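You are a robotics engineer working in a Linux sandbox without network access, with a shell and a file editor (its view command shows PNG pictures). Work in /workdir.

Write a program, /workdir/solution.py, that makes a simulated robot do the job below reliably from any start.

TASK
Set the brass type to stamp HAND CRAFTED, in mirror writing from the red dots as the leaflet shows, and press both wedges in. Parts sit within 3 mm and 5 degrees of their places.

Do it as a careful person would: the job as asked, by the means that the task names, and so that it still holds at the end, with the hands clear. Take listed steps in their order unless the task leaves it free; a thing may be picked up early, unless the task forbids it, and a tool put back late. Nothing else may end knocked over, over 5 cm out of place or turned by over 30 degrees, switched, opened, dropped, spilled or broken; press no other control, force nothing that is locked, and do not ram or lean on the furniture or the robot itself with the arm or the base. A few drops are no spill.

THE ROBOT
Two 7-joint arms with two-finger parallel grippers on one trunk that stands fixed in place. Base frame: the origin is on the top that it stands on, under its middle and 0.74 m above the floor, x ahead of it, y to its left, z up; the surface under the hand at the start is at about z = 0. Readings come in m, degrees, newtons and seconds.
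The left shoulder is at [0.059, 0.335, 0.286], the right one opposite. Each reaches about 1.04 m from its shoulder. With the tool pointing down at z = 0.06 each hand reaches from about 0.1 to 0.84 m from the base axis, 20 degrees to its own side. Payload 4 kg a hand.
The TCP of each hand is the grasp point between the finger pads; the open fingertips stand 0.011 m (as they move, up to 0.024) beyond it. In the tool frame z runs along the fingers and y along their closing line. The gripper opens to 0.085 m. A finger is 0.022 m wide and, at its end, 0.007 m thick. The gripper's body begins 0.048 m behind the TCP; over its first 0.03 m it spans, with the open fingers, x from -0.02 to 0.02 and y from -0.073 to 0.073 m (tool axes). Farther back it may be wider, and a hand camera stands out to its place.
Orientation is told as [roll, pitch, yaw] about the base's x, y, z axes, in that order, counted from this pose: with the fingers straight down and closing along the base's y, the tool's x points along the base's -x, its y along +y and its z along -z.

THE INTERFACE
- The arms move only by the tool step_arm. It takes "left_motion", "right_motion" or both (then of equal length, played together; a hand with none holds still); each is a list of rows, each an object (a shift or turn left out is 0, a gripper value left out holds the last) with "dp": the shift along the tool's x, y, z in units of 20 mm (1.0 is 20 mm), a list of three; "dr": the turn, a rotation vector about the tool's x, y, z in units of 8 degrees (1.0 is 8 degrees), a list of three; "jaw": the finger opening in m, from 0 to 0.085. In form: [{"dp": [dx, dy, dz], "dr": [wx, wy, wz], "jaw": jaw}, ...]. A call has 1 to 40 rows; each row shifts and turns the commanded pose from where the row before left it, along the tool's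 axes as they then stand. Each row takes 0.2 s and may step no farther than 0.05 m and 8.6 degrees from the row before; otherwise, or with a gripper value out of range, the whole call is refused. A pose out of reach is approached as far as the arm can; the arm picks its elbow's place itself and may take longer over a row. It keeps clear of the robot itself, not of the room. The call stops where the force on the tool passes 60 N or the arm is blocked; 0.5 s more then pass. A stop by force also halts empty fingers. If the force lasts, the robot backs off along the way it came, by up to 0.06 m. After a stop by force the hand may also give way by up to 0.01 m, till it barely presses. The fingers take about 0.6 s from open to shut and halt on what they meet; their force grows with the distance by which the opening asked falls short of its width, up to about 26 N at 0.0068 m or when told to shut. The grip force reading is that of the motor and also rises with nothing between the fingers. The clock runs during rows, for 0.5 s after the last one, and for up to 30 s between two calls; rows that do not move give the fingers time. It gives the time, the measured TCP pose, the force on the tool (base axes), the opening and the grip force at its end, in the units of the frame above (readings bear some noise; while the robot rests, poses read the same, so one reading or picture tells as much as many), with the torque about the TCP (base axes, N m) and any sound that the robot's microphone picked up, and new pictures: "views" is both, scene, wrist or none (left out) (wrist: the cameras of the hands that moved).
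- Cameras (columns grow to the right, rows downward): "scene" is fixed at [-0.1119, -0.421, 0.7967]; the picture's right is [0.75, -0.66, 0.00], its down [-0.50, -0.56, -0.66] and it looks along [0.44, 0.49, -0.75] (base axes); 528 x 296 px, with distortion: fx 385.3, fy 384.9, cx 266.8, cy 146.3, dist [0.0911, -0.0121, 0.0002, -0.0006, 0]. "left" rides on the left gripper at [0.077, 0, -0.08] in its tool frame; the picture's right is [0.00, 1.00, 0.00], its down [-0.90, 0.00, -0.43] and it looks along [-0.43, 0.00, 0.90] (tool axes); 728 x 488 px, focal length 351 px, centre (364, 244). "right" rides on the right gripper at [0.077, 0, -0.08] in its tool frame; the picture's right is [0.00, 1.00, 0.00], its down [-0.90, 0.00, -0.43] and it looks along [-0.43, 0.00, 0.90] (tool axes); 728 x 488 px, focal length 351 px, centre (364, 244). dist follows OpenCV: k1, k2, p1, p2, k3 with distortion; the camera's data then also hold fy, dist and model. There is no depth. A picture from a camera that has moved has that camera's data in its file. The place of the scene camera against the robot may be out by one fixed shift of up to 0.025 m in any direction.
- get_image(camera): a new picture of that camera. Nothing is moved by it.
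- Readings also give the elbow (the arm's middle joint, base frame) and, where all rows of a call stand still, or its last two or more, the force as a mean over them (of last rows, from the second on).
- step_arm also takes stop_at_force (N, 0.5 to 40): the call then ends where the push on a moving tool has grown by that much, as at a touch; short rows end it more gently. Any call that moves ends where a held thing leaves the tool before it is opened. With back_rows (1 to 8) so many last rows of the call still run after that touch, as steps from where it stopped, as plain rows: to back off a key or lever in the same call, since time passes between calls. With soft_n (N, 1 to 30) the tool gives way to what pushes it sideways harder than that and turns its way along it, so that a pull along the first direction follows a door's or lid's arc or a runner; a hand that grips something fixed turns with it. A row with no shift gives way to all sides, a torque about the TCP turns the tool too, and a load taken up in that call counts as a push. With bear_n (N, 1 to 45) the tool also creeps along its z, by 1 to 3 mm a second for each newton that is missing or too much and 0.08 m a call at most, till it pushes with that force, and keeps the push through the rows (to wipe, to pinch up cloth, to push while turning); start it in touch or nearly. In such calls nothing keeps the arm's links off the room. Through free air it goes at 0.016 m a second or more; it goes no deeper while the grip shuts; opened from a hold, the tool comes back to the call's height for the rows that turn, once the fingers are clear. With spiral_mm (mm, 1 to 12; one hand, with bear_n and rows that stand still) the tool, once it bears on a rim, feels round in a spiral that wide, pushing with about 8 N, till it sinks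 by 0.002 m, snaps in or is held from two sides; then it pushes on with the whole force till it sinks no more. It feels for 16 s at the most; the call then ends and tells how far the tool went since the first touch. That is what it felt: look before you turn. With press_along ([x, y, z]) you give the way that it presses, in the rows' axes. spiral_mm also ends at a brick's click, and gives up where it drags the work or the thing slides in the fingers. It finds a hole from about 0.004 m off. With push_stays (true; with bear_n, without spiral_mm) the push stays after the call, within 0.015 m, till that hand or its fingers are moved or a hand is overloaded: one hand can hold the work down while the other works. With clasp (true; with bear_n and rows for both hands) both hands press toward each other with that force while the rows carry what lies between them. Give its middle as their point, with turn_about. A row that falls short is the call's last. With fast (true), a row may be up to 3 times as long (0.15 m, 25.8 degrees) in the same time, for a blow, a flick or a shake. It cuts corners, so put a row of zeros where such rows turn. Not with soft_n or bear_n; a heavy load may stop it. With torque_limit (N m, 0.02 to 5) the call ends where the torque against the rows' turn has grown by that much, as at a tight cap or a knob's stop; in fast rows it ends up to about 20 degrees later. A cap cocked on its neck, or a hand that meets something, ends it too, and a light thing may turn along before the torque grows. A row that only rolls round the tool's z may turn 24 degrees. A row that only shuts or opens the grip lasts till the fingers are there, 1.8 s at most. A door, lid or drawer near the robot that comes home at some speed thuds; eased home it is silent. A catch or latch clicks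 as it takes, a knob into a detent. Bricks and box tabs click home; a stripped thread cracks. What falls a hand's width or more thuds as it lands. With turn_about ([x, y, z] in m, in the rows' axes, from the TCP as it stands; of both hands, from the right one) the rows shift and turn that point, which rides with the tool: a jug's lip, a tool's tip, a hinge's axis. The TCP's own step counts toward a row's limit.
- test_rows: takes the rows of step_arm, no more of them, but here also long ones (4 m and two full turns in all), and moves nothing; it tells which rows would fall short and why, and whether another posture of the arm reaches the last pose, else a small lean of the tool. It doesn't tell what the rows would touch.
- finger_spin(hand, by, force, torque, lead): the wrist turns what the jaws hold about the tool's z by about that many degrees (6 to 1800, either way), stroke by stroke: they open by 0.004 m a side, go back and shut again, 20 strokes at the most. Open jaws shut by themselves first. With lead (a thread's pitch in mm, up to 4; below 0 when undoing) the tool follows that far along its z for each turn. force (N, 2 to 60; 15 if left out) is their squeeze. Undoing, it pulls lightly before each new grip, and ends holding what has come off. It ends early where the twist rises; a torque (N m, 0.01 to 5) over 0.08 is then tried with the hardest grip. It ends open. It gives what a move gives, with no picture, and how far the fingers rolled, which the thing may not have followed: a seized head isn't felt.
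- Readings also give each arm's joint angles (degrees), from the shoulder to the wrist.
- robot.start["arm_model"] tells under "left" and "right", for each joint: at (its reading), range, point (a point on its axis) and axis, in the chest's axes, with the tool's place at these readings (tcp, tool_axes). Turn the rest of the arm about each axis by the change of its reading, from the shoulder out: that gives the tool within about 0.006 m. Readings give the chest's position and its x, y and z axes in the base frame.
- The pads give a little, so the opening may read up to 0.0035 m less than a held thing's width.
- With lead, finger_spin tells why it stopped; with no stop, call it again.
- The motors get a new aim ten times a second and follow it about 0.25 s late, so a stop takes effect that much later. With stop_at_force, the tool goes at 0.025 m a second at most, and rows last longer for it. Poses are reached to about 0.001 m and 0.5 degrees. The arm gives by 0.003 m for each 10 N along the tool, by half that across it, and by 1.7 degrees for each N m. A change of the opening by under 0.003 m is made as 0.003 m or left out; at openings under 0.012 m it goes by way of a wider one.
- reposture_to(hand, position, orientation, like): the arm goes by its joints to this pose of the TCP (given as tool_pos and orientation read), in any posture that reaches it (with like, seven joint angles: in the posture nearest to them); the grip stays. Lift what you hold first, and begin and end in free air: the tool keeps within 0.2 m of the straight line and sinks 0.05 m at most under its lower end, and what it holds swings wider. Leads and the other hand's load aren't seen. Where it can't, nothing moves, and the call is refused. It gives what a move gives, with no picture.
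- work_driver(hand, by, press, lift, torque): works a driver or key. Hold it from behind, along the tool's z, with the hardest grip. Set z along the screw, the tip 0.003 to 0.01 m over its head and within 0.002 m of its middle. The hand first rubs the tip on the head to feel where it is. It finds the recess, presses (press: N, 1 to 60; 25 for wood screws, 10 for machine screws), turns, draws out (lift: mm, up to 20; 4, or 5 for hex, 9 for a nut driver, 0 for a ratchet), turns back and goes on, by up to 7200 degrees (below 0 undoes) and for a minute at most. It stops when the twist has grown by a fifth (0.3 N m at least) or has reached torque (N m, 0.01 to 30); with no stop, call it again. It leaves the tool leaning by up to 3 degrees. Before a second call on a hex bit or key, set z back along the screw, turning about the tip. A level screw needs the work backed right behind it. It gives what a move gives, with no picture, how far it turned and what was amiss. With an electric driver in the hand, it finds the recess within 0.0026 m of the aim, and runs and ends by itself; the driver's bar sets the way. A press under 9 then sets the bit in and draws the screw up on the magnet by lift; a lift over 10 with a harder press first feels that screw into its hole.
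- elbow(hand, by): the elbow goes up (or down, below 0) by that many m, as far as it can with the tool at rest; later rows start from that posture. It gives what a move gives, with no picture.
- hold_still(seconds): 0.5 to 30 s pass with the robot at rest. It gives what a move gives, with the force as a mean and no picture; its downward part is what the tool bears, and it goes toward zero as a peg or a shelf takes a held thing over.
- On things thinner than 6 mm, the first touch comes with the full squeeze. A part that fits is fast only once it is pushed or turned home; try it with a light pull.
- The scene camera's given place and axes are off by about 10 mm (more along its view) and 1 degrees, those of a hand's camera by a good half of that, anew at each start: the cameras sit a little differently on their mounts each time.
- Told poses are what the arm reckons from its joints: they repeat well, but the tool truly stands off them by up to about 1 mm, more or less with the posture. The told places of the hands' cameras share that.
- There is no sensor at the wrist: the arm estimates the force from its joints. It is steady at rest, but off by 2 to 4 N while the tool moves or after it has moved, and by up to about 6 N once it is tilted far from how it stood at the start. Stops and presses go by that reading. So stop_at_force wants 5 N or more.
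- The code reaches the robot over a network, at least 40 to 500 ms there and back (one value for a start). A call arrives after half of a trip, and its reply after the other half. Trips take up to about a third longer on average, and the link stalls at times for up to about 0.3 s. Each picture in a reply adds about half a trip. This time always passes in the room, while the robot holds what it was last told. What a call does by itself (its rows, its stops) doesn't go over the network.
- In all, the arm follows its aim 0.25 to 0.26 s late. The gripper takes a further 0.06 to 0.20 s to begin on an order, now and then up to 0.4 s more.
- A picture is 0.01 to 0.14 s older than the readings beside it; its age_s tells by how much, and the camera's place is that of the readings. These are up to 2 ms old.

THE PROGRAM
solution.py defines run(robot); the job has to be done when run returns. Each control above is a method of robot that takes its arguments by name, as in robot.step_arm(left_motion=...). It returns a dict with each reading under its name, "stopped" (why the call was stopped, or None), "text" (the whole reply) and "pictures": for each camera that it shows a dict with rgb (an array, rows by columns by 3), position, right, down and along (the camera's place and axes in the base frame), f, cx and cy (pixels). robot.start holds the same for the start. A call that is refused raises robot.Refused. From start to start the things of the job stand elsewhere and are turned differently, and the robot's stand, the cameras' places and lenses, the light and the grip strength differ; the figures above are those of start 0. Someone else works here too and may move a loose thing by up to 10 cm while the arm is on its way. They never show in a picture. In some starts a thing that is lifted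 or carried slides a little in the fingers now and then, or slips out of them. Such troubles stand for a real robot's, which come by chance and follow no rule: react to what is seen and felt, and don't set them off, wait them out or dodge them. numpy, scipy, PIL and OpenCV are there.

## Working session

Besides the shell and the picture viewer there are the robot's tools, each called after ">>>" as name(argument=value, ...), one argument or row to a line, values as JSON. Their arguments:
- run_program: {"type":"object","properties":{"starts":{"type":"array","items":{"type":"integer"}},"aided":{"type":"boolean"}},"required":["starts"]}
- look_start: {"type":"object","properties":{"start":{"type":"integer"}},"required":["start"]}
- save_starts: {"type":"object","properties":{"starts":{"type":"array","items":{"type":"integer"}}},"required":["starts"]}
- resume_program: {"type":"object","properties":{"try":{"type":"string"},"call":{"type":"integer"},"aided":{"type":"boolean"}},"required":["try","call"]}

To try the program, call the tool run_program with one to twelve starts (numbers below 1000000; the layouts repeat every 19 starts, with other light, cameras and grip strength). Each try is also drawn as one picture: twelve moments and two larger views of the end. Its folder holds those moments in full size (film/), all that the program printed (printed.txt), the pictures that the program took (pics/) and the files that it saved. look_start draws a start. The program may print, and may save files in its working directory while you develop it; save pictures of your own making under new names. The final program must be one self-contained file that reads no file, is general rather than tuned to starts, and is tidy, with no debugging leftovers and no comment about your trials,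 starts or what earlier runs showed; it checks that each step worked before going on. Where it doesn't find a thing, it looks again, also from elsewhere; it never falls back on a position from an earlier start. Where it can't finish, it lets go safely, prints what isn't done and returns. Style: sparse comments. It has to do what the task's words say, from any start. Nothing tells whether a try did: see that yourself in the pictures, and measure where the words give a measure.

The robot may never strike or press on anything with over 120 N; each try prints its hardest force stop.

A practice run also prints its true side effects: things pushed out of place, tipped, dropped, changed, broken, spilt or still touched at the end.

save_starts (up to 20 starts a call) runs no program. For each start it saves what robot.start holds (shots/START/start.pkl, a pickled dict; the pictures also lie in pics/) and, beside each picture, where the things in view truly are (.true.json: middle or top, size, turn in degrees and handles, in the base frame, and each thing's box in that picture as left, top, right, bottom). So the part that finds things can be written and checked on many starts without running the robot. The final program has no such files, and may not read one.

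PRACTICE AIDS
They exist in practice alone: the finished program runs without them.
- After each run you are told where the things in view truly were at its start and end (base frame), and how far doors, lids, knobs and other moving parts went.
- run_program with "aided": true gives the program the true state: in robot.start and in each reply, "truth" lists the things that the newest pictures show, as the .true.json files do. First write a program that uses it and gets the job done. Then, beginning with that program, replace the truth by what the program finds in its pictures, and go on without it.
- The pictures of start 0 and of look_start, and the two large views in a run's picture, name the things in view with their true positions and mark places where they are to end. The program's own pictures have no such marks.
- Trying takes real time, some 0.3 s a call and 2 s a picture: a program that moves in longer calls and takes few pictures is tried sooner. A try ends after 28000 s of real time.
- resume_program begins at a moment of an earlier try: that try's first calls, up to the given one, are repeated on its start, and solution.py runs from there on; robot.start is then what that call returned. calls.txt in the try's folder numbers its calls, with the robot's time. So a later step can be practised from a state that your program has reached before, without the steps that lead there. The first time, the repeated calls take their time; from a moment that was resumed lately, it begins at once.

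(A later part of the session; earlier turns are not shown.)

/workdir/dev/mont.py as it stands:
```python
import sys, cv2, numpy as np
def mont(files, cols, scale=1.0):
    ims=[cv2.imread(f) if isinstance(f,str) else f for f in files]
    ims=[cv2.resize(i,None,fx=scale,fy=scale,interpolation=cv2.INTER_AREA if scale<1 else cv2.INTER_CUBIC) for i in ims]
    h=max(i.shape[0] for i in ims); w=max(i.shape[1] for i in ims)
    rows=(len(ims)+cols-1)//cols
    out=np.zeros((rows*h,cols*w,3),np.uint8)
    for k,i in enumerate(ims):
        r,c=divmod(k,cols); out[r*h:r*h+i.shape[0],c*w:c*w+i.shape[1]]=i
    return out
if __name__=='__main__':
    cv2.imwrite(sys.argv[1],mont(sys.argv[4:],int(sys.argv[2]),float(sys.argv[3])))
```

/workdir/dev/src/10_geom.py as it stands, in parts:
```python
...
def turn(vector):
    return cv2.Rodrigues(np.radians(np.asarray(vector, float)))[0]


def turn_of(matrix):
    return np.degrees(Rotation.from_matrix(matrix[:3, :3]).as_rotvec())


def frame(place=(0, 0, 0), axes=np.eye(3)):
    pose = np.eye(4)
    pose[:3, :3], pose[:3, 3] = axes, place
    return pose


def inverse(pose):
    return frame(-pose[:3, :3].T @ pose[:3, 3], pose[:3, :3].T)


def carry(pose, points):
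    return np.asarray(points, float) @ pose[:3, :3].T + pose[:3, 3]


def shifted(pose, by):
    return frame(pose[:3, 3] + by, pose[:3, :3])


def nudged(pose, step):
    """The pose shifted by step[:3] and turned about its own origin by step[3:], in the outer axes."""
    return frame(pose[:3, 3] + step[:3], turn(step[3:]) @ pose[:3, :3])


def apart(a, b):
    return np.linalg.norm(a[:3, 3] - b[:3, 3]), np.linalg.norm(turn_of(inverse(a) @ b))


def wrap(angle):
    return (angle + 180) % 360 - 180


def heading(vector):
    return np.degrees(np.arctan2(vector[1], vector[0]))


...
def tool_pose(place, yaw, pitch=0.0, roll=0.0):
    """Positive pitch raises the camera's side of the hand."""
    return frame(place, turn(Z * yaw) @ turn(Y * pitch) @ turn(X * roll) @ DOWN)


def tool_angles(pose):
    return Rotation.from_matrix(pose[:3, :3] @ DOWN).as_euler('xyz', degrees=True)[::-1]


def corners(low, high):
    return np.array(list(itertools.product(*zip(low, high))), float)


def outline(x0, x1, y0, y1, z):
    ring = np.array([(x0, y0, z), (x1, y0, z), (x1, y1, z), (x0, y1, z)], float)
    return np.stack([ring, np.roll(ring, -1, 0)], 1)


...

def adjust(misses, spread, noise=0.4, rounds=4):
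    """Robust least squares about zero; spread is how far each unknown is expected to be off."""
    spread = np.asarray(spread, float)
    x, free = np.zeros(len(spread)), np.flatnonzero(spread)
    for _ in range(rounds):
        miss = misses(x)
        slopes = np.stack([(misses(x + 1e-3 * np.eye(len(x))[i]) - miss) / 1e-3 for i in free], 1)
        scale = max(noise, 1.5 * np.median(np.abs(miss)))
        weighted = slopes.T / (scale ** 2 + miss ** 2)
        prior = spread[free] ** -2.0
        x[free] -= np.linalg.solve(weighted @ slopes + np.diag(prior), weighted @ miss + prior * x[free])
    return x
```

```bash
cd /workdir; cat > dev/src/20_parts.py <<'E'
# ---------------------------------------------------------------- the parts

class Prism:
    """A convex profile in the x-z plane, drawn out along y."""

    def __init__(self, profile, depth):
        ring, n = np.array(profile, float), len(profile)
        self.points = np.array([(x, y, z) for y in (-depth / 2, depth / 2) for x, z in ring])
        run = np.roll(ring, -1, 0) - ring
        self.normals = np.array([(dz, 0, -dx) / np.hypot(dx, dz) for dx, dz in run] + [-Y, Y])
        self.anchors = self.points[list(range(n)) + [0, n]]
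        links = [(i, n + i, (i - 1) % n, i) for i in range(n)]
        links += [(k * n + i, k * n + (i + 1) % n, i, n + k) for k in (0, 1) for i in range(n)]
        self.edges, self.sides = self.points[np.array(links)[:, :2]], np.array(links)[:, 2:]
        self.half = np.abs(self.points).max(0)

    def seen_edges(self, eye):
        facing = ((eye - self.anchors) * self.normals).sum(1) > 0
        return self.edges[facing[self.sides].any(1)]


def slab(width, depth, bottom, top):
    return Prism([(-width / 2, bottom), (width / 2, bottom), (width / 2, top), (-width / 2, top)], depth)


MAT_TOP = 12.0
HOLDER_TOP = MAT_TOP + 20.0
SLOT_LENGTH, SLOT_WIDTH, SLOT_DEPTH = 105.4, 16.8, 9.0
ROW_Y = (22.15, -22.15)
DOTS = np.array([(59.0, y, 0) for y in ROW_Y])
HOLDER = slab(129.0, 89.8, MAT_TOP - HOLDER_TOP, 0)
RIMS = np.concatenate([outline(-SLOT_LENGTH / 2, SLOT_LENGTH / 2, y - SLOT_WIDTH / 2, y + SLOT_WIDTH / 2, 0)
                       for y in ROW_Y])

E
cat > dev/src/30_hand.py <<'E'
# ---------------------------------------------------------------- the hand and the arm

PAD_HALF = 11.0
CAMERA_MOUNT = frame((77, 0, -80), turn(Y * -25.5) @ turn(Z * 90))


def finger_reach(opening):
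    return np.sqrt(57.5 ** 2 - (opening / 2 - 5.5) ** 2) - 33.2


def finger_boxes(opening):
    tip, inner = finger_reach(opening), opening / 2
    steps = ((PAD_HALF, 7.5, 0, 38), (9, 13, 14, 38), (14, 20, 33, 50), (20, 36, 40, 75))
    return [((-wide, side * inner, tip - back), (wide, side * (inner + thick), tip - front))
            for wide, thick, front, back in steps for side in (-1, 1)]


class Arm:
    def __init__(self, robot, side):
        self.robot, self.side = robot, side
        start = robot.start
        model = start['arm_model'][side]
        chest = frame(np.array(start['chest position']) * 1000, np.array(start['chest axes']).T)
        self.zero, self.limits = np.array(model['at']), np.array(model['range'])
        self.pivots = carry(chest, np.array(model['point']) * 1000)
        self.axes = np.array(model['axis']) @ chest[:3, :3].T
        self.rest = chest @ frame(np.array(model['tcp']) * 1000, np.array(model['tool_axes']).T)
        self.base = self.pivots[0, :2]
        self.sign = 1 if self.base[1] > 0 else -1
        self.mount = CAMERA_MOUNT
        self.read(start)
        self.aim = self.pose

    def read(self, reply):
        roll, pitch, yaw = reply[self.side + '_orientation']
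        self.pose = tool_pose(np.array(reply[self.side + '_tool_pos']) * 1000, yaw, pitch, roll)
        self.joints = np.array(reply[self.side + '_joint angles'])
        self.opening = reply[self.side + '_opening'] * 1000
        self.force = np.array(reply[self.side + '_wrist_force'])
        self.stopped = reply['stopped']

    def forward(self, joints):
        chain, pivots, axes = np.eye(4), [], []
        for pivot, axis, angle in zip(self.pivots, self.axes, joints - self.zero):
            pivots.append(carry(chain, pivot))
            axes.append(chain[:3, :3] @ axis)
            spin = turn(axis * angle)
            chain = chain @ frame(pivot - spin @ pivot, spin)
        return chain @ self.rest, np.array(pivots), np.array(axes)

    def solve(self, goal, joints, rounds):
        """Joint angles for the goal near the given ones, drifting toward the middle of their ranges."""
        for k in range(rounds + 1):
            pose, pivots, axes = self.forward(joints)
            miss = np.r_[(goal[:3, 3] - pose[:3, 3]) / 300,
                         cv2.Rodrigues(goal[:3, :3] @ pose[:3, :3].T)[0].ravel()]
            if k == rounds:
                return joints, pivots, 300 * np.linalg.norm(miss)
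            slopes = np.r_[np.cross(axes, pose[:3, 3] - pivots).T / 300, axes.T]
            back = slopes.T @ np.linalg.inv(slopes @ slopes.T + 1e-3 * np.eye(6))
            pull = (self.limits.mean(1) - joints) * (0.15 if k < rounds - 2 else 0)
            step = np.degrees(back @ miss) + pull - back @ slopes @ pull
            joints = np.clip(joints + step * min(1, 25 / (np.abs(step).max() + 1e-9)), *self.limits.T)

    def polar(self, pose):
        offset = pose[:2, 3] - self.base
        return np.r_[np.linalg.norm(offset), heading(offset), pose[2, 3], tool_angles(pose)]

    def arc(self, start, goal, long_way=False):
        """Poses from start to goal, swinging round the arm's own base."""
        a, b = self.polar(start), self.polar(goal)
        swing = wrap(b[3] - a[3])
        b[3] = a[3] + swing - (360 * np.sign(swing) if long_way else 0)
        d = b - a
        length = np.linalg.norm([d[0], np.radians(d[1]) * max(a[0], b[0]), d[2]])
        count = int(max(length / 40, np.linalg.norm(d[3:]) / 8)) + 1
        return [tool_pose(np.r_[self.base + r * np.cos(np.radians([az, az - 90])), z], *angles)
                for r, az, z, *angles in np.linspace(a, b, count + 1)[1:]]

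    def rows(self, path, start):
        rows = []
        for a, b in zip([start] + path, path):
            step = inverse(a) @ b
            rows.append({'dp': (step[:3, 3] / 20).tolist(), 'dr': (turn_of(step) / 8).tolist()})
        return rows

    def play(self, path, jaw=None, settle=1, **options):
        rows = self.rows(path, self.aim) + [{} for _ in range(settle)]
        if jaw is not None:
            rows[0]['jaw'] = float(jaw) / 1000
        for first in range(0, len(rows), 40):
            reply = self.robot.step_arm(**{self.side + '_motion': rows[first:first + 40]}, **options)
            self.read(reply)
            if self.stopped:
                self.aim = self.pose
                return reply
        if path:
            self.aim = path[-1]
        return reply

    def slide(self, goal, stride=40.0, **options):
        return self.play(line(self.aim, goal, stride), **options)

    def look(self):
        reply = self.play([], views='wrist')
        return View(reply['pictures'][self.side], self)


def line(start, goal, stride=40.0):
    step = np.r_[goal[:3, 3] - start[:3, 3], turn_of(goal @ inverse(start))]
    count = int(max(np.linalg.norm(step[:3]) / stride, np.linalg.norm(step[3:]) / 8)) + 1
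    return [nudged(start, step * (k + 1) / count) for k in range(count)]

E
cat > dev/src/40_view.py <<'E'
# ---------------------------------------------------------------- pictures

class View:
    """A picture of a hand camera with the pose that it was taken from."""

    def __init__(self, picture, arm):
        self.arm, self.tool, self.opening = arm, arm.pose, arm.opening
        self.focal, self.centre = picture['f'], np.array([picture['cx'], picture['cy']]) - 0.5
        self.rgb = cv2.GaussianBlur(np.asarray(picture['rgb'], np.float32), (0, 0), 0.6)
        self.root = np.sqrt(self.rgb + 4)
        self.size = np.array(self.rgb.shape[1::-1])
        self.mount(arm.mount)

    def mount(self, mount):
        self.camera = self.tool @ mount
        self.eye, self.to_camera = self.camera[:3, 3], inverse(self.camera)
        self.fingers = self.cover([carry(self.tool, corners(*box)) for box in finger_boxes(self.opening)], 2)

    def project(self, points):
        seen = carry(self.to_camera, points)
        return seen[..., :2] / np.maximum(seen[..., 2:], 5) * self.focal + self.centre

    def on_level(self, pixels, z):
        flat = (np.asarray(pixels, float) - self.centre) / self.focal
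        rays = np.concatenate([flat, np.ones_like(flat[..., :1])], -1) @ self.camera[:3, :3].T
        return self.eye + rays * (z - self.eye[2]) / np.minimum(rays[..., 2:], -0.05)

    def scale(self, point):
        return self.focal / max(carry(self.to_camera, point)[2], 5)

    def sample(self, image, pixels):
        grid = np.asarray(pixels, np.float32).reshape(-1, pixels.shape[-2], 2)
        values = cv2.remap(image, grid, None, cv2.INTER_LINEAR, borderMode=cv2.BORDER_REPLICATE)
        return values.reshape(pixels.shape[:-1] + image.shape[2:])

    def cover(self, bodies, margin):
        """Mask of the pixels that these convex bodies take up."""
        mask = np.zeros(self.rgb.shape[:2], np.uint8)
        for points in bodies:
            fill_hull(mask, self.project(points), 1)
        return cv2.dilate(mask, np.ones((2 * margin + 1,) * 2, np.uint8)) > 0

    def shows(self, pixels, hidden):
        spots = np.round(pixels).astype(int)
        inside = ((spots >= 1) & (spots < self.size - 1)).all(-1)
        spots = np.clip(spots, 0, self.size - 1)
        return inside & ~hidden[spots[..., 1], spots[..., 0]]

    def trace(self, pose, edges, reach, hidden, rising=False):
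        """Looks for the picture's edges beside the model's: model points, their pixels, normals, tries."""
        ends = self.project(carry(pose, edges))
        runs = ends[:, 1] - ends[:, 0]
        lengths = np.linalg.norm(runs, axis=1)
        counts = np.where(lengths > 7, np.clip(np.round(lengths / 11), 1, 14), 0).astype(int)
        owner = np.repeat(np.arange(len(edges)), counts)
        parts = np.concatenate([(np.arange(n) + 0.5) / max(n, 1) for n in counts])[:, None]
        points = edges[owner, 0] * (1 - parts) + edges[owner, 1] * parts
        along = runs[owner] / lengths[owner, None]
        normals = along[:, ::-1] * (-1, 1)
        middles = self.project(carry(pose, points))
        offsets = np.arange(-reach - 2, reach + 2.1, 0.5)
        grid = (middles[:, None, None] + offsets[:, None, None] * normals[:, None, None]
                + np.arange(-3, 4)[:, None] * along[:, None, None])
        keep = self.shows(grid[:, np.abs(offsets) <= 1.5], hidden).all((1, 2))
        if not keep.any():
            return points[keep], middles[keep], normals[keep], 0
        points, middles, normals, grid = points[keep], middles[keep], normals[keep], grid[keep]
        profile = self.sample(self.root, grid).mean(2)
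        change = profile[:, 2:] - profile[:, :-2]
        slope = np.maximum(change.sum(2), 0) / np.sqrt(3) if rising else np.linalg.norm(change, axis=2)
        offsets = offsets[1:-1]
        peak = (slope[:, 1:-1] >= slope[:, 2:]) & (slope[:, 1:-1] >= slope[:, :-2])
        best = 1 + (slope[:, 1:-1] * peak * np.exp(-0.5 * (offsets[1:-1] / reach) ** 2)).argmax(1)
        before, top, after = (slope[np.arange(len(best)), best + k] for k in (-1, 0, 1))
        found = (top > 0.2) & (top >= before) & (top >= after)
        offset = offsets[best] + 0.25 * (after - before) / np.maximum(2 * top - before - after, 1e-6)
        return points[found], (middles + offset[:, None] * normals)[found], normals[found], len(found)


def fill_hull(mask, pixels, value):
    hull = cv2.convexHull(np.round(np.clip(pixels, -3000, 3000) * 8).astype(np.int32))
    cv2.fillConvexPoly(mask, hull, value, shift=3)


def fit_edges(tracer, pose, spread, reaches, axes=np.eye(4)):
    """Moves a pose until the model's edges lie on the pictures'. Returns it and the share that do."""
    start, back = inverse(axes) @ pose, axes
    step = np.zeros(6)
    for reach in reaches:
        marks = tracer(back @ nudged(start, step), reach)
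        tries = sum(mark[-1] for mark in marks)
        if sum(len(mark[1]) for mark in marks) < 5:
            return pose, 0.0

        def misses(x):
            trial = back @ nudged(start, x)
            return np.concatenate([((view.project(carry(trial, points)) - pixels) * normals).sum(1)
                                   for view, points, pixels, normals, _ in marks])

        step = adjust(misses, spread, start=step)
    return back @ nudged(start, step), np.sum(np.abs(misses(step)) < 0.8) / tries


def holder_tracer(view, hidden):
    def tracer(pose, reach):
        marks = [(view, *view.trace(pose, RIMS, reach, hidden, rising=True))]
        if reach <= 3:
            marks.append((view, *view.trace(pose, HOLDER.seen_edges(carry(inverse(pose), view.eye)), reach, hidden)))
        return marks
    return tracer


def red_dots(view):
    red, green, blue = view.rgb.transpose(2, 0, 1)
    mask = (red > 1.9 * green + 5) & (red > 1.9 * blue + 5)
    count, _, stats, middles = cv2.connectedComponentsWithStats(mask.astype(np.uint8))
    dots = []
    for area, middle in zip(stats[1:, cv2.CC_STAT_AREA], middles[1:]):
        place = view.on_level(middle, HOLDER_TOP)
        if 5 < area / view.scale(place) ** 2 < 40:
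            dots.append(place)
    return dots


def find_holder(view):
    """The holder's pose from its two dots and its slots, or None."""
    best, best_share = None, 0.6
    for a, b in itertools.permutations(red_dots(view), 2):
        if abs(np.linalg.norm(a - b) / (ROW_Y[0] - ROW_Y[1]) - 1) < 0.15:
            axes = turn(Z * (heading(a - b) - 90))
            pose = frame((a + b) / 2 - axes @ DOTS.mean(0), axes)
            pose, share = fit_edges(holder_tracer(view, view.fingers), pose, (5, 5, 6, 1, 1, 3), (7, 5, 3, 2))
            if share > best_share and view.shows(view.project(carry(pose, RIMS.mean(1))), view.fingers).mean() > 0.6:
                best, best_share = pose, share
    return best


def calibrate(sightings, holder):
    """The camera's true mount and the holder's pose, from the holder as seen from several sides."""
    marks = HOLDER.points[HOLDER.points[:, 2] == 0] * 0.7

    def misses(x):
        mount, true = nudged(CAMERA_MOUNT, x[:6]), carry(nudged(holder, x[6:]), marks)
        return np.ravel([carry(tool @ mount @ seen, marks) - true for tool, seen in sightings])

    x = adjust(misses, (6, 6, 6, 0.8, 0.8, 0.8, 20, 20, 0.1, 0, 0, 5), rounds=8)
    return nudged(CAMERA_MOUNT, x[:6]), nudged(holder, x[6:]), np.abs(misses(x)).mean()

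E
python3 - <<'E'
s=open('/workdir/dev/src/10_geom.py').read()
s=s.replace("def adjust(misses, spread, noise=0.4, rounds=4):","def adjust(misses, spread, noise=0.4, rounds=4, start=None):").replace("x, free = np.zeros(len(spread)), np.flatnonzero(spread)","x, free = np.zeros(len(spread)) if start is None else start.copy(), np.flatnonzero(spread)")
open('/workdir/dev/src/10_geom.py','w').write(s)
E
cat > dev/build.py <<'E'
import sys,glob
def source(): return '\n'.join(open(f).read() for f in sorted(glob.glob('/workdir/dev/src/*.py')))
if __name__=='__main__':
    s=source()
    for f in sys.argv[1:]: s+='\n\n'+open(f).read()
    open('/workdir/solution.py','w').write(s.rstrip('\n')+'\n')
E
cat > dev/off.py <<'E'
# offline helpers
import sys,pickle,glob,time,types,json
sys.path.insert(0,'/workdir/dev')
from build import source
from mont import mont
exec(compile(source(),'sol','exec'))
np.set_printoptions(suppress=True,linewidth=220,precision=2)
class FakeRobot: 
    def __init__(s,n=0): s.start=pickle.load(open(f'/workdir/shots/{n%19}/start.pkl','rb'))
def make_arms(n=0):
    r=FakeRobot(n); return {h:Arm(r,h) for h in('left','right')}
def view_of(e,arms):
    a=arms[e['hand']]; a.read(e['read']); return View(e['pic'],a)
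def big(view,k=3,gain=None):
    im=view.rgb[...,::-1]; g=gain or 200/np.percentile(im,90)
    return cv2.resize(np.clip(im*g,0,255).astype(np.uint8),None,fx=k,fy=k,interpolation=cv2.INTER_CUBIC)
def draw(im,view,segs,k=3,col=(0,255,0)):
    for a,b in view.project(segs): cv2.line(im,tuple(((a+.5)*k*16-8).astype(int).tolist()),tuple(((b+.5)*k*16-8).astype(int).tolist()),col,1,cv2.LINE_AA,4)
E
cat > dev/t1.py <<'E'
exec(open('/workdir/dev/off.py').read())
L=pickle.load(open('runs/004_start0/log.pkl','rb')); arms=make_arms()
H0=frame((330,-35,32),turn(Z*-90)); ims=[]; allv=[]
for h in arms:
    vs=[view_of(e,arms) for e in L if e['hand']==h and e['tag']=='holder']
    S=[]
    for v in vs:
        t=time.time();p=find_holder(v)
        if p is not None: S.append((v.tool,v.to_camera@p))
    m,H,err=calibrate(S,H0); print(h,len(S),m[:3,3],turn_of(m@inverse(CAMERA_MOUNT)),H[:3,3],turn_of(H),err)
    for it in range(2):
        S=[]
        for v in vs:
            v.mount(m); p,sh=fit_edges(holder_tracer(v,v.fingers),H,(2,2,2,1,1,1),(4,3,2,2)); S.append((v.tool,v.to_camera@p))
            if it: print('  ',p[:3,3]-H[:3,3],turn_of(p@inverse(H)),round(sh,2)); allv.append((v,p))
        m,H,err=calibrate(S,H0); print(h,m[:3,3],turn_of(m@inverse(CAMERA_MOUNT)),H[:3,3],turn_of(H),err)
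    arms[h].mount=m
    for e in L:
        if e['hand']==h and e['tag']=='jaw' and h=='left':
            v=view_of(e,arms); im=big(v,1); im[cv2.morphologyEx(v.fingers.astype(np.uint8),cv2.MORPH_GRADIENT,np.ones((2,2)))>0]=(0,255,0); ims.append(im[240:])
# mean edge offsets in mm
acc={}
for v,p in allv:
    for k,ed in enumerate(list(RIMS)+list(outline(-64.5,64.5,-44.9,44.9,0))):
        pts,px,n,_=v.trace(p,ed[None],2,v.fingers,k<8)
        if len(pts):
            w=carry(inverse(p),v.on_level(px,p[2,3])); ax=0 if ed[0,0]==ed[1,0] else 1
            hz=carry(p,pts)[:,2]; w=np.array([carry(inverse(p),v.on_level(a,z)) for a,z in zip(px,hz)])
            acc.setdefault(k,[]).extend(w[:,ax])
print({k:round(np.median(a),2) for k,a in acc.items()})
pickle.dump({h:a.mount for h,a in arms.items()},open('dev/mount0.pkl','wb'))
cv2.imwrite('dev/m.png',mont(ims,2,1))
E
python3 dev/t1.py
```

```text
left 9 [ 72.77  -0.55 -79.32] [0.21 0.13 0.15] [330.56 -34.57  31.99] [ -0.    -0.   -90.24] 0.18231646740378316
left [ 72.63  -0.42 -79.26] [0.27 0.17 0.06] [330.57 -34.59  31.99] [ -0.    -0.   -90.16] 0.18213855087002362
   [-0.18  0.02 -0.01] [ 0.46 -0.58 -0.01] 0.93
   [-0.02  0.11  0.19] [ 0.19  0.11 -0.  ] 0.9
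   [-0.04  0.11 -0.51] [-0.33 -0.24  0.03] 0.89
   [ 0.   -0.08  0.18] [0.47 0.2  0.03] 0.93
   [ 0.13  0.01 -0.52] [-0.15  0.19  0.06] 0.9
   [-0.    0.13  0.1 ] [ 0.02 -0.29 -0.07] 0.98
   [ 0.09 -0.02 -0.01] [-0.05  0.08  0.07] 0.88
   [ 0.05 -0.07  0.55] [ 0.19 -0.13 -0.08] 0.9
   [-0.21 -0.21 -0.15] [ 0.43 -0.26 -0.01] 0.9
   [0.03 0.13 0.24] [-0.17 -0.31 -0.02] 0.88
   [ 0.01 -0.35 -0.01] [0.73 0.25 0.06] 0.93
   [ 0.08  0.06 -0.38] [-0.27 -0.06 -0.04] 0.91
left [ 72.63  -0.4  -79.26] [0.27 0.17 0.1 ] [330.57 -34.59  31.99] [ -0.   -0.  -90.2] 0.18323089086950206
right 11 [ 78.15   2.77 -76.22] [ 0.01 -0.14  0.02] [330.16 -35.39  31.99] [  0.     0.   -89.46] 0.1919488177067148
right [ 78.04   2.71 -76.24] [-0.   -0.11  0.01] [330.15 -35.42  31.99] [  0.     0.   -89.46] 0.19187534179605972
   [-0.   -0.03 -0.15] [ 0.   -0.15  0.05] 0.94
   [0.07 0.13 0.12] [0.02 0.17 0.04] 0.95
   [ 0.04 -0.04 -0.36] [ 0.47 -0.26 -0.03] 0.95
   [ 0.01 -0.05  0.08] [-0.27  0.08 -0.06] 0.89
   [-0.35  0.26 -0.23] [ 0.42 -0.21  0.03] 0.96
   [-0.28  0.15 -0.08] [-0.37 -0.24  0.03] 0.95
   [ 0.14 -0.29  0.06] [0.5  0.45 0.01] 0.97
   [ 0.14 -0.15  0.17] [ 0.01 -0.14  0.05] 0.92
   [-0.16  0.18 -0.41] [-0.42  0.26 -0.04] 0.96
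   [ 0.07 -0.27  0.21] [0.14 0.28 0.02] 0.97
   [ 0.26  0.12 -0.26] [-0.56 -0.04 -0.04] 0.95
   [-0.09 -0.06 -0.1 ] [ 0.3  -0.02 -0.04] 0.95
right [ 78.03   2.7  -76.24] [-0.   -0.11  0.01] [330.15 -35.42  31.99] [  0.     0.   -89.46] 0.19145009565057247
{0: np.float64(13.79), 1: np.float64(52.76), 2: np.float64(30.46), 3: np.float64(-52.7), 4: np.float64(-30.47), 5: np.float64(52.8), 6: np.float64(-13.82), 7: np.float64(-52.69), 8: np.float64(-44.86), 9: np.float64(64.5), 10: np.float64(44.92), 11: np.float64(-64.57)}
```

View /workdir/dev/m.png

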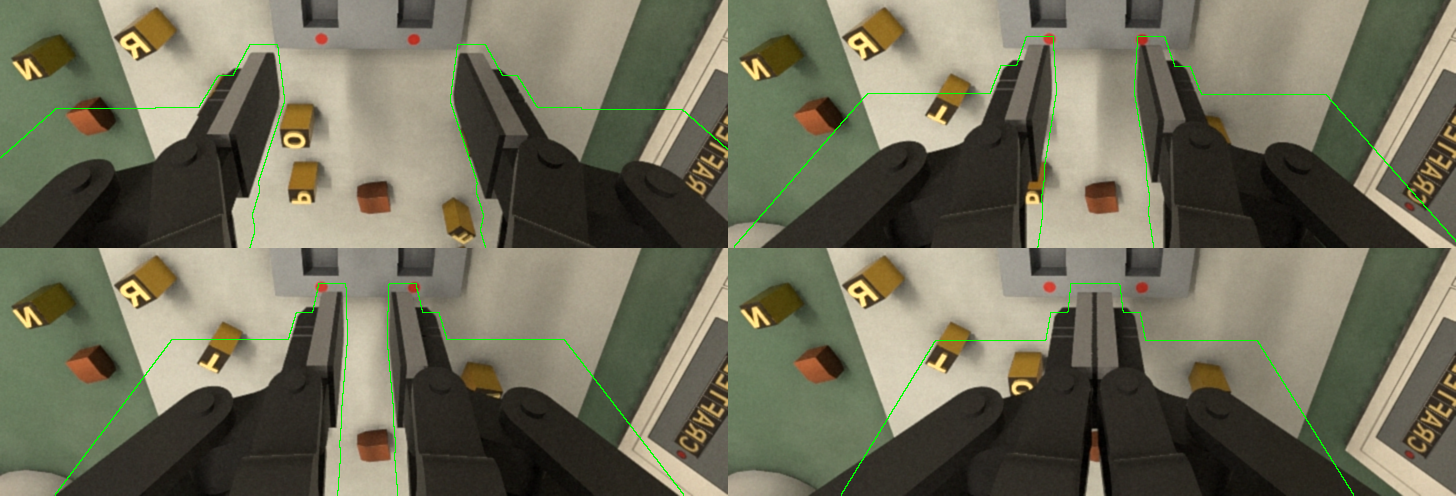

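```bash
cd /workdir; df -h . | tail -1; python3 - <<'E'
s=open('/workdir/dev/src/30_hand.py').read()
s=s.replace("steps = ((PAD_HALF, 7.5, 0, 38), (9, 13, 14, 38), (14, 20, 33, 50), (20, 36, 40, 75))","steps = ((PAD_HALF, 7.5, 0, 38), (9, 13, 15, 38), (19, 16, 37, 75), (12, 35, 43, 75))")
open('/workdir/dev/src/30_hand.py','w').write(s)
s=open('/workdir/dev/src/20_parts.py').read()
s=s.replace("105.4, 16.8, 9.0","105.5, 16.7, 9.0")
open('/workdir/dev/src/20_parts.py','w').write(s)
E
cat > dev/rec.py <<'E'
import pickle
LOG=[]
class Recorder:
    def __init__(s,robot): s.r=robot; s.start=robot.start; s.Refused=robot.Refused; s.tag=''; s.last=robot.start
    def __getattr__(s,name):
        def call(**kw):
            r=getattr(s.r,name)(**kw)
            if 'left_tool_pos' in r: s.last=r
            for c,pic in r.get('pictures',{}).items():
                if c!='scene' and 'left_tool_pos' in r:
                    pic=dict(pic); pic['png']=cv2.imencode('.png',pic.pop('rgb'))[1]
                    LOG.append(dict(hand=c,tag=s.tag,read={k:v for k,v in r.items() if k not in('pictures','text','truth')},pic=pic,truth=r.get('truth')))
            return r
        return call
def save(**more): pickle.dump(dict(log=LOG,**more),open('log.pkl','wb'))
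np.set_printoptions(suppress=True,linewidth=200,precision=1)
E
cat > dev/x_collect.py <<'E'
def go(arm,goal,**kw):
    best=None
    for lw in (False,True):
        path=arm.arc(arm.aim,goal,lw); q=arm.joints; worst=0
        for p in path:
            q,_,m=arm.solve(p,q,3); worst=max(worst,m)
        cost=worst+(5 if lw else 0)+max(0,abs(q[6])-150)
        if best is None or cost<best[0]: best=(cost,path,q,worst)
        if cost<3: break
    if best[3]>8: return False
    arm.play(best[1],**kw)
    d=apart(arm.pose,goal)
    if d[0]>3 or arm.stopped or np.abs(best[2]-arm.joints).max()>25: print(arm.side,'goal',goal[:3,3],tool_angles(goal),'miss',np.array(d),arm.stopped,arm.joints,best[2])
    if d[0]>5: arm.aim=arm.pose
    return True
def run(robot):
    robot=Recorder(robot)
    arms=[Arm(robot,'left'),Arm(robot,'right')]
    for a in arms: go(a,tool_pose((330,a.sign*340,220),a.sign*90),jaw=85)
    H=None; mounts={}
    for a in arms:
        robot.tag='find'
        for y in (70,-30,170):
            if H is not None: break
            go(a,tool_pose((330,y*a.sign,190),a.sign*90)); H=find_holder(a.look())
        print('holder',H[:3,3],turn_of(H))
        robot.tag='calib'; S=[]
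        for yaw,side,ahead,z in ((90,50,45,125),(175,0,45,125),(90,-50,20,95),(15,0,35,110)):
            p=tool_pose((H[0,3],H[1,3],z),a.sign*yaw); p=p@frame((-ahead,side,0))
            go(a,p); v=a.look(); f=find_holder(v)
            if f is None: f,sh=fit_edges(holder_tracer(v,v.fingers),H,(8,8,6,1,1,3),(16,10,6,4,3,2)); print('nodots',sh)
            S.append((v.tool,v.to_camera@f))
        a.mount,H,err=calibrate(S,H); mounts[a.side]=a.mount
        print(a.side,a.mount[:3,3],turn_of(a.mount@inverse(CAMERA_MOUNT)),H[:3,3],turn_of(H),'err %.2f'%err)
        robot.tag='survey'
        for dy in (30,150,270,370):
            go(a,tool_pose((max(H[0,3]-30,290),H[1,3]+a.sign*dy,165),a.sign*90)); a.look()
        things=[t for t in robot.last['truth'] if 'leaflet' not in t['name'] and 'holder' not in t['name']]
        rng=np.random.default_rng(int(robot.start['left_tool_pos'][0]*1e4))
        k=0
        for t in things:
            c=np.array(t['centre'])*1000
            if (c[1]>H[1,3])!=(a.sign>0): continue
            odd=t['tilt']!=0
            if not odd and c[2]>20 and rng.random()<0.6: continue
            for yaw in ((70,150) if odd else (rng.uniform(60,140),)):
                robot.tag='close'
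                p=tool_pose((c[0],c[1],c[2]+70),a.sign*yaw)@frame((-10,0,0))
                if np.hypot(*p[:2,3])<170 : continue
                if go(a,shifted(p,Z*(105-p[2,3])),jaw=40):
                    a.slide(p); a.look(); a.slide(shifted(p,Z*(105-p[2,3])))
        go(a,tool_pose((330,a.sign*340,220),a.sign*90),jaw=85)
    save(mounts=mounts,holder=H)
E
python3 dev/build.py dev/rec.py dev/x_collect.py
```

```text
/dev/vda        252G  1.5G   80G   2% /
```

>>> run_program(
  starts=[8],
  aided=true,
)

```text
start 8: the program ran to its end; ended at 125 s after 78 calls; force stops 0; side effects: none; picture: runs/006_start8/film.png
truly, at the start (base frame, m): diamond type block middle [0.307, 0.406, 0.023], turned 50.0 degrees; letter h type block middle [0.249, -0.067, 0.023], turned 54.0 degrees; letter a type block middle [0.174, 0.192, 0.011], turned -64.0 degrees; letter n type block middle [0.198, -0.188, 0.023], turned -142.0 degrees; letter d type block middle [0.304, 0.201, 0.023], turned 165.0 degrees; diamond type block middle [0.332, 0.342, 0.023], turned 142.0 degrees; letter c type block middle [0.176, 0.241, 0.007], turned 25.0 degrees; letter r type block middle [0.176, 0.014, 0.011], turned 42.0 degrees; letter a type block middle [0.169, 0.129, 0.007], turned 85.0 degrees; letter f type block middle [0.223, -0.031, 0.023], turned 105.0 degrees; letter t type block middle [0.339, -0.106, 0.023], turned -93.0 degrees; letter e type block middle [0.163, 0.057, 0.011], turned -15.0 degrees; letter d type block middle [0.226, 0.034, 0.023], turned -98.0 degrees; locking wedge middle [0.331, -0.219, 0.018], turned 173.0 degrees; locking wedge middle [0.206, 0.204, 0.018], turned 166.0 degrees; letter o type block middle [0.29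, -0.058, 0.023], turned -90.0 degrees
truly, at the end (base frame, m): diamond type block middle [0.307, 0.406, 0.023], turned 50.0 degrees; letter h type block middle [0.249, -0.067, 0.023], turned 54.0 degrees; letter a type block middle [0.174, 0.192, 0.011], turned -64.0 degrees; letter n type block middle [0.198, -0.188, 0.023], turned -142.0 degrees; letter d type block middle [0.304, 0.201, 0.023], turned 165.0 degrees; diamond type block middle [0.332, 0.342, 0.023], turned 142.0 degrees; letter c type block middle [0.176, 0.241, 0.007], turned 25.0 degrees; letter r type block middle [0.176, 0.014, 0.011], turned 42.0 degrees; letter a type block middle [0.169, 0.129, 0.007], turned 85.0 degrees; letter f type block middle [0.223, -0.031, 0.023], turned 105.0 degrees; letter t type block middle [0.339, -0.106, 0.023], turned -93.0 degrees; letter e type block middle [0.163, 0.057, 0.011], turned -15.0 degrees; letter d type block middle [0.226, 0.034, 0.023], turned -98.0 degrees; locking wedge middle [0.331, -0.219, 0.018], turned 173.0 degrees; locking wedge middle [0.206, 0.204, 0.018], turned 166.0 degrees; letter b type block middle [0.29, 0.332, 0.023], turned -90.0 degrees
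left goal [330.  70. 190.] [90.  0.  0.] miss [0.8 0.2] None [ 57.2  17.2  17.  110.1  -6.2  53.7  53. ] [ 32.   17.9 -14.9 109.4   5.7  53.4  40.4]
holder [327.2  60.2  30.6] [ -0.2   0.1 -89.7]
left goal [282.4  64.2 125. ] [175.   0.   0.] miss [0.8 0.2] None [ 78.6  23.3  37.7 121.3 -21.5  42.  -21.9] [ 50.6  20.7   1.  120.4  -0.5  38.9 -44.3]
left goal [377.2  80.2  95. ] [90.  0.  0.] miss [0.9 0.1] None [ 46.5  29.8  11.6 112.1  -9.2  39.1  60.8] [ 25.1  31.3 -18.1 111.4  14.7  39.5  37.9]
left goal [361.   69.3 110. ] [15.  0.  0.] miss [1.2 0.2] None [ 33.7  27.9  -9.7 111.8   7.1  40.7 117.2] [ 15.6  32.8 -35.7 111.1  26.8  44.5  98.5]
left [ 74.4  -2.4 -78.7] [ 0.2 -0.5  0.1] [330.6  64.9  30.6] [ -0.2   0.1 -89.9] err 0.18
left goal [300.6  94.9 165. ] [90.  0.  0.] miss [1.2 0.3] None [ 50.5  14.7   7.8 119.1  -2.7  46.1  48.9] [ 27.7  16.5 -20.2 118.1   7.8  46.6  37.5]
left goal [172.4 138.4 105. ] [70.  0.  0.] miss [1.3 0.1] None [ 71.1  11.5  13.7 142.9  -6.1  26.3  57.9] [ 40.6  13.2 -21.7 141.9  11.   26.2  38.3]
left goal [160.3 134.  105. ] [150.   0.   0.] miss [0.8 0.1] None [ 85.2  11.6  26.6 143.6 -11.8  26.4 -18.5] [ 54.8  11.9  -8.9 142.6   4.2  25.7 -37.4]
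left goal [294.1 341.1 105. ] [65.7  0.   0. ] miss [1.1 0.1] None [-49.1  23.2 -57.9 139.   36.7  33.7  75.9] [-27.4  15.4 -28.9 139.8  16.1  27.6  99.4]
holder [330.6  64.9  30.6] [ -0.2   0.1 -89.9]
right goal [285.8  61.  125. ] [-175.    0.    0.] miss [0.7 0.2] None [ 80.4  33.3  30.5 101.6 -20.8  50.7 -35.9] [ 61.9  31.2   3.1 101.   -2.1  47.9 -52.9]
right [ 75.8   1.  -65.8] [-0.8 -0.1 -0.7] [330.3  64.9  30.6] [ -0.2   0.1 -89.9] err 0.22
right goal [ 322.3 -224.   105. ] [-150.    0.    0.] miss [0.7 0.3] None [ 40.5  17.9  23.3 133.5 -14.2  30.7  23.9] [ 18.5  17.6  -4.  132.5   2.4  29.9   5.6]
```

```bash
cd /workdir; cat >> dev/off.py <<'E'
def load(d):
    D=pickle.load(open(d+'/log.pkl','rb'))
    for e in D['log']: e['pic']['rgb']=cv2.imdecode(e['pic']['png'],1)
    arms=make_arms()
    for h,m in D.get('mounts',{}).items(): arms[h].mount=m
    return D,arms
def last_run(): return sorted(glob.glob('/workdir/runs/*'))[-1]
E
python3 - <<'E'
exec(open('/workdir/dev/off.py').read())
D,arms=load(last_run())
cv2.imwrite('dev/m.png',mont([big(view_of(e,arms),1) for e in D['log'] if e['tag']=='survey']+[big(view_of(e,arms),1) for e in D['log'] if e['tag']=='close'][:4],3,0.72))
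E
```

```text
(no output)
```

View /workdir/dev/m.png

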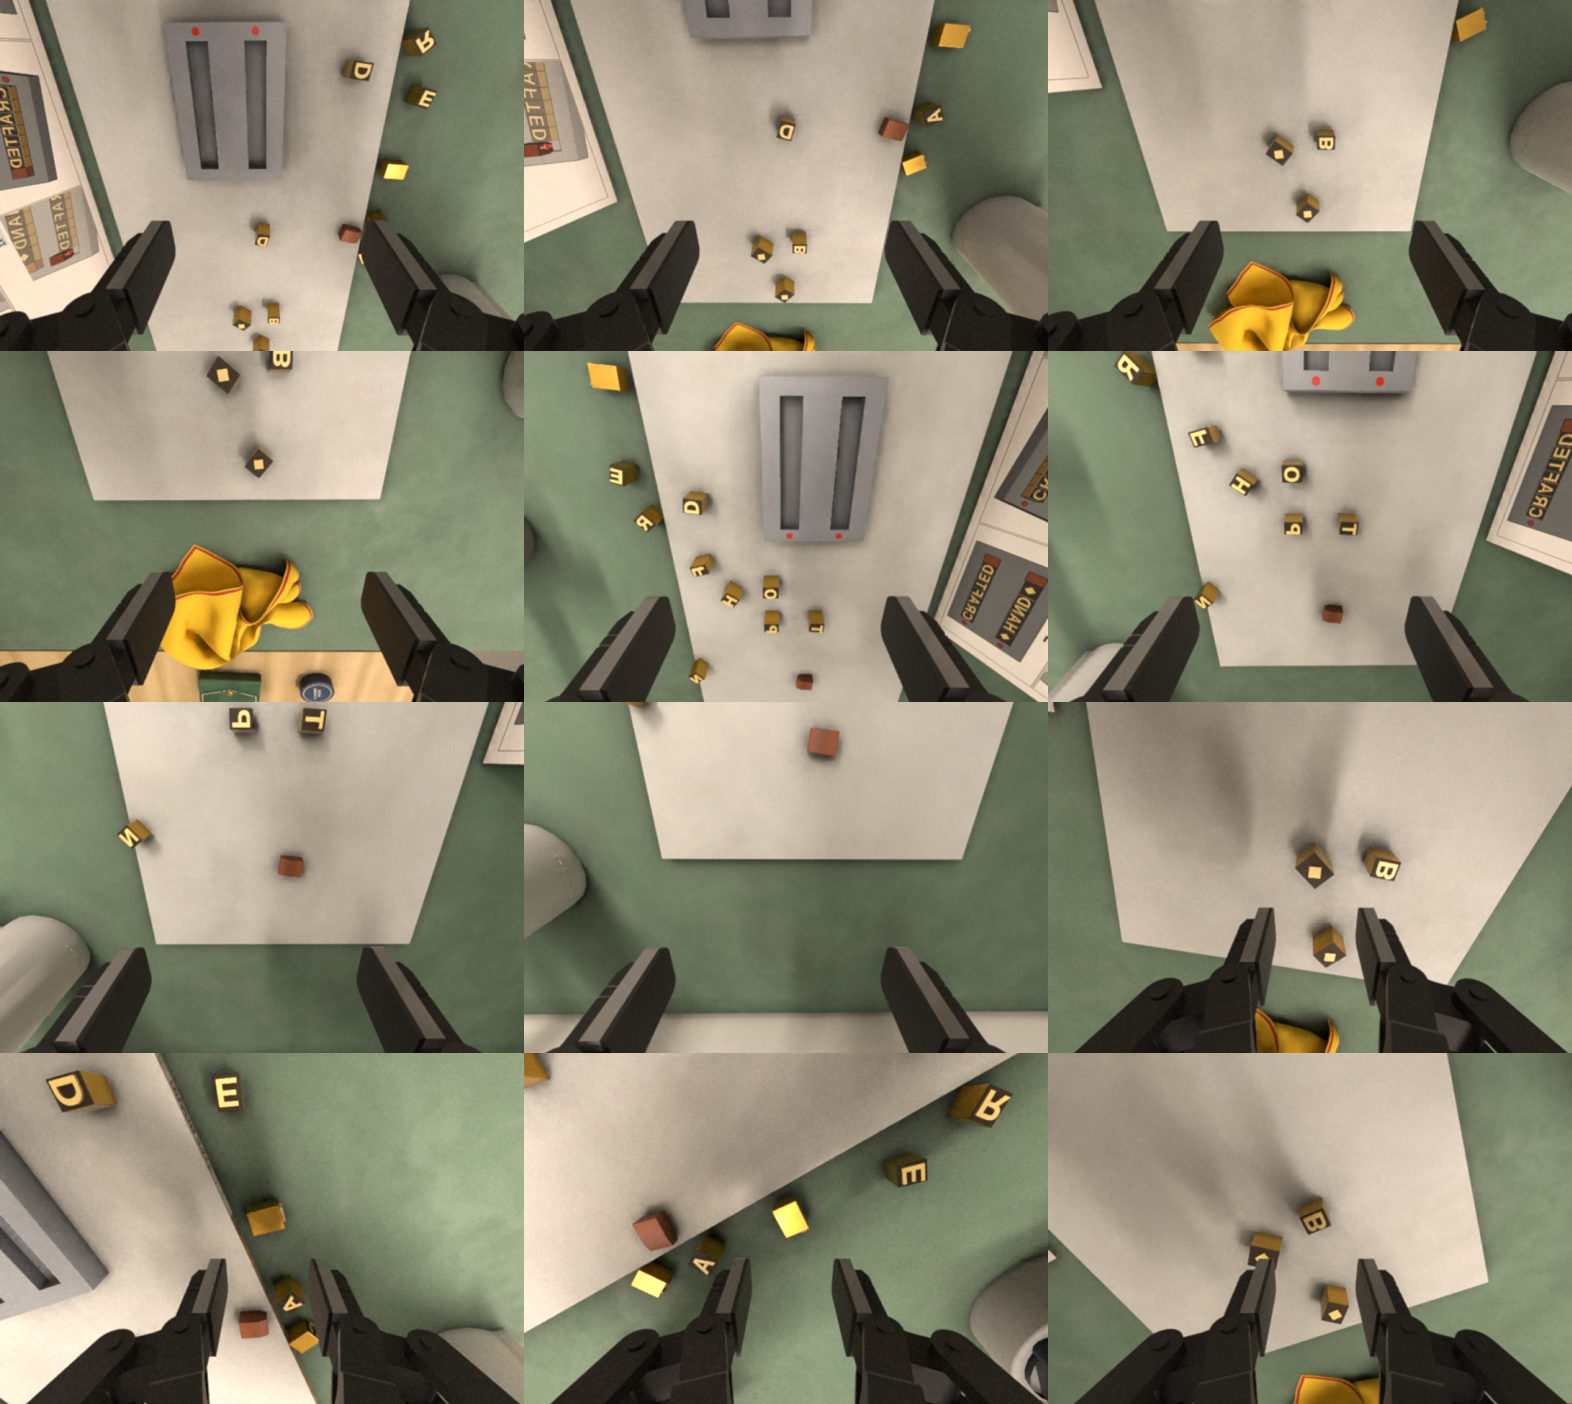

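```bash
cd /workdir; python3 - <<'E'
s=open('dev/src/40_view.py').read()
s=s.replace("""    marks = HOLDER.points[HOLDER.points[:, 2] == 0] * 0.7
""","""    marks = HOLDER.points[HOLDER.points[:, 2] == 0] * 0.7
    holder = frame(np.r_[holder[:2, 3], HOLDER_TOP], turn(Z * heading(holder[:, 0])))
""").replace("(6, 6, 6, 0.8, 0.8, 0.8, 20, 20, 0.1, 0, 0, 5)","(8, 8, 12, 1, 1, 1, 20, 20, 0, 0, 0, 5)")
open('dev/src/40_view.py','w').write(s)
s=open('dev/rec.py').read()
s+='''
_print=print
def print(*a,**k):
    with open('dbg.txt','a') as f: _print(*a,file=f,**k)
'''
open('dev/rec.py','w').write(s)
s=open('dev/x_collect.py').read()
s=s.replace("for dy in (30,150,270,370):","for dy in (20,125,230,335):").replace("max(H[0,3]-30,290)","max(H[0,3]-50,260+(dy>100)*30)").replace("or np.abs(best[2]-arm.joints).max()>25","")
s=s.replace("        things=[t","""        if abs(H[0,3]-280)<10:
            robot.tag='mast'; go(a,tool_pose((190,a.sign*60,150),a.sign*20)); a.look()
        things=[t""")
open('dev/x_collect.py','w').write(s)
E
python3 dev/build.py dev/rec.py dev/x_collect.py
```

```text
(no output)
```

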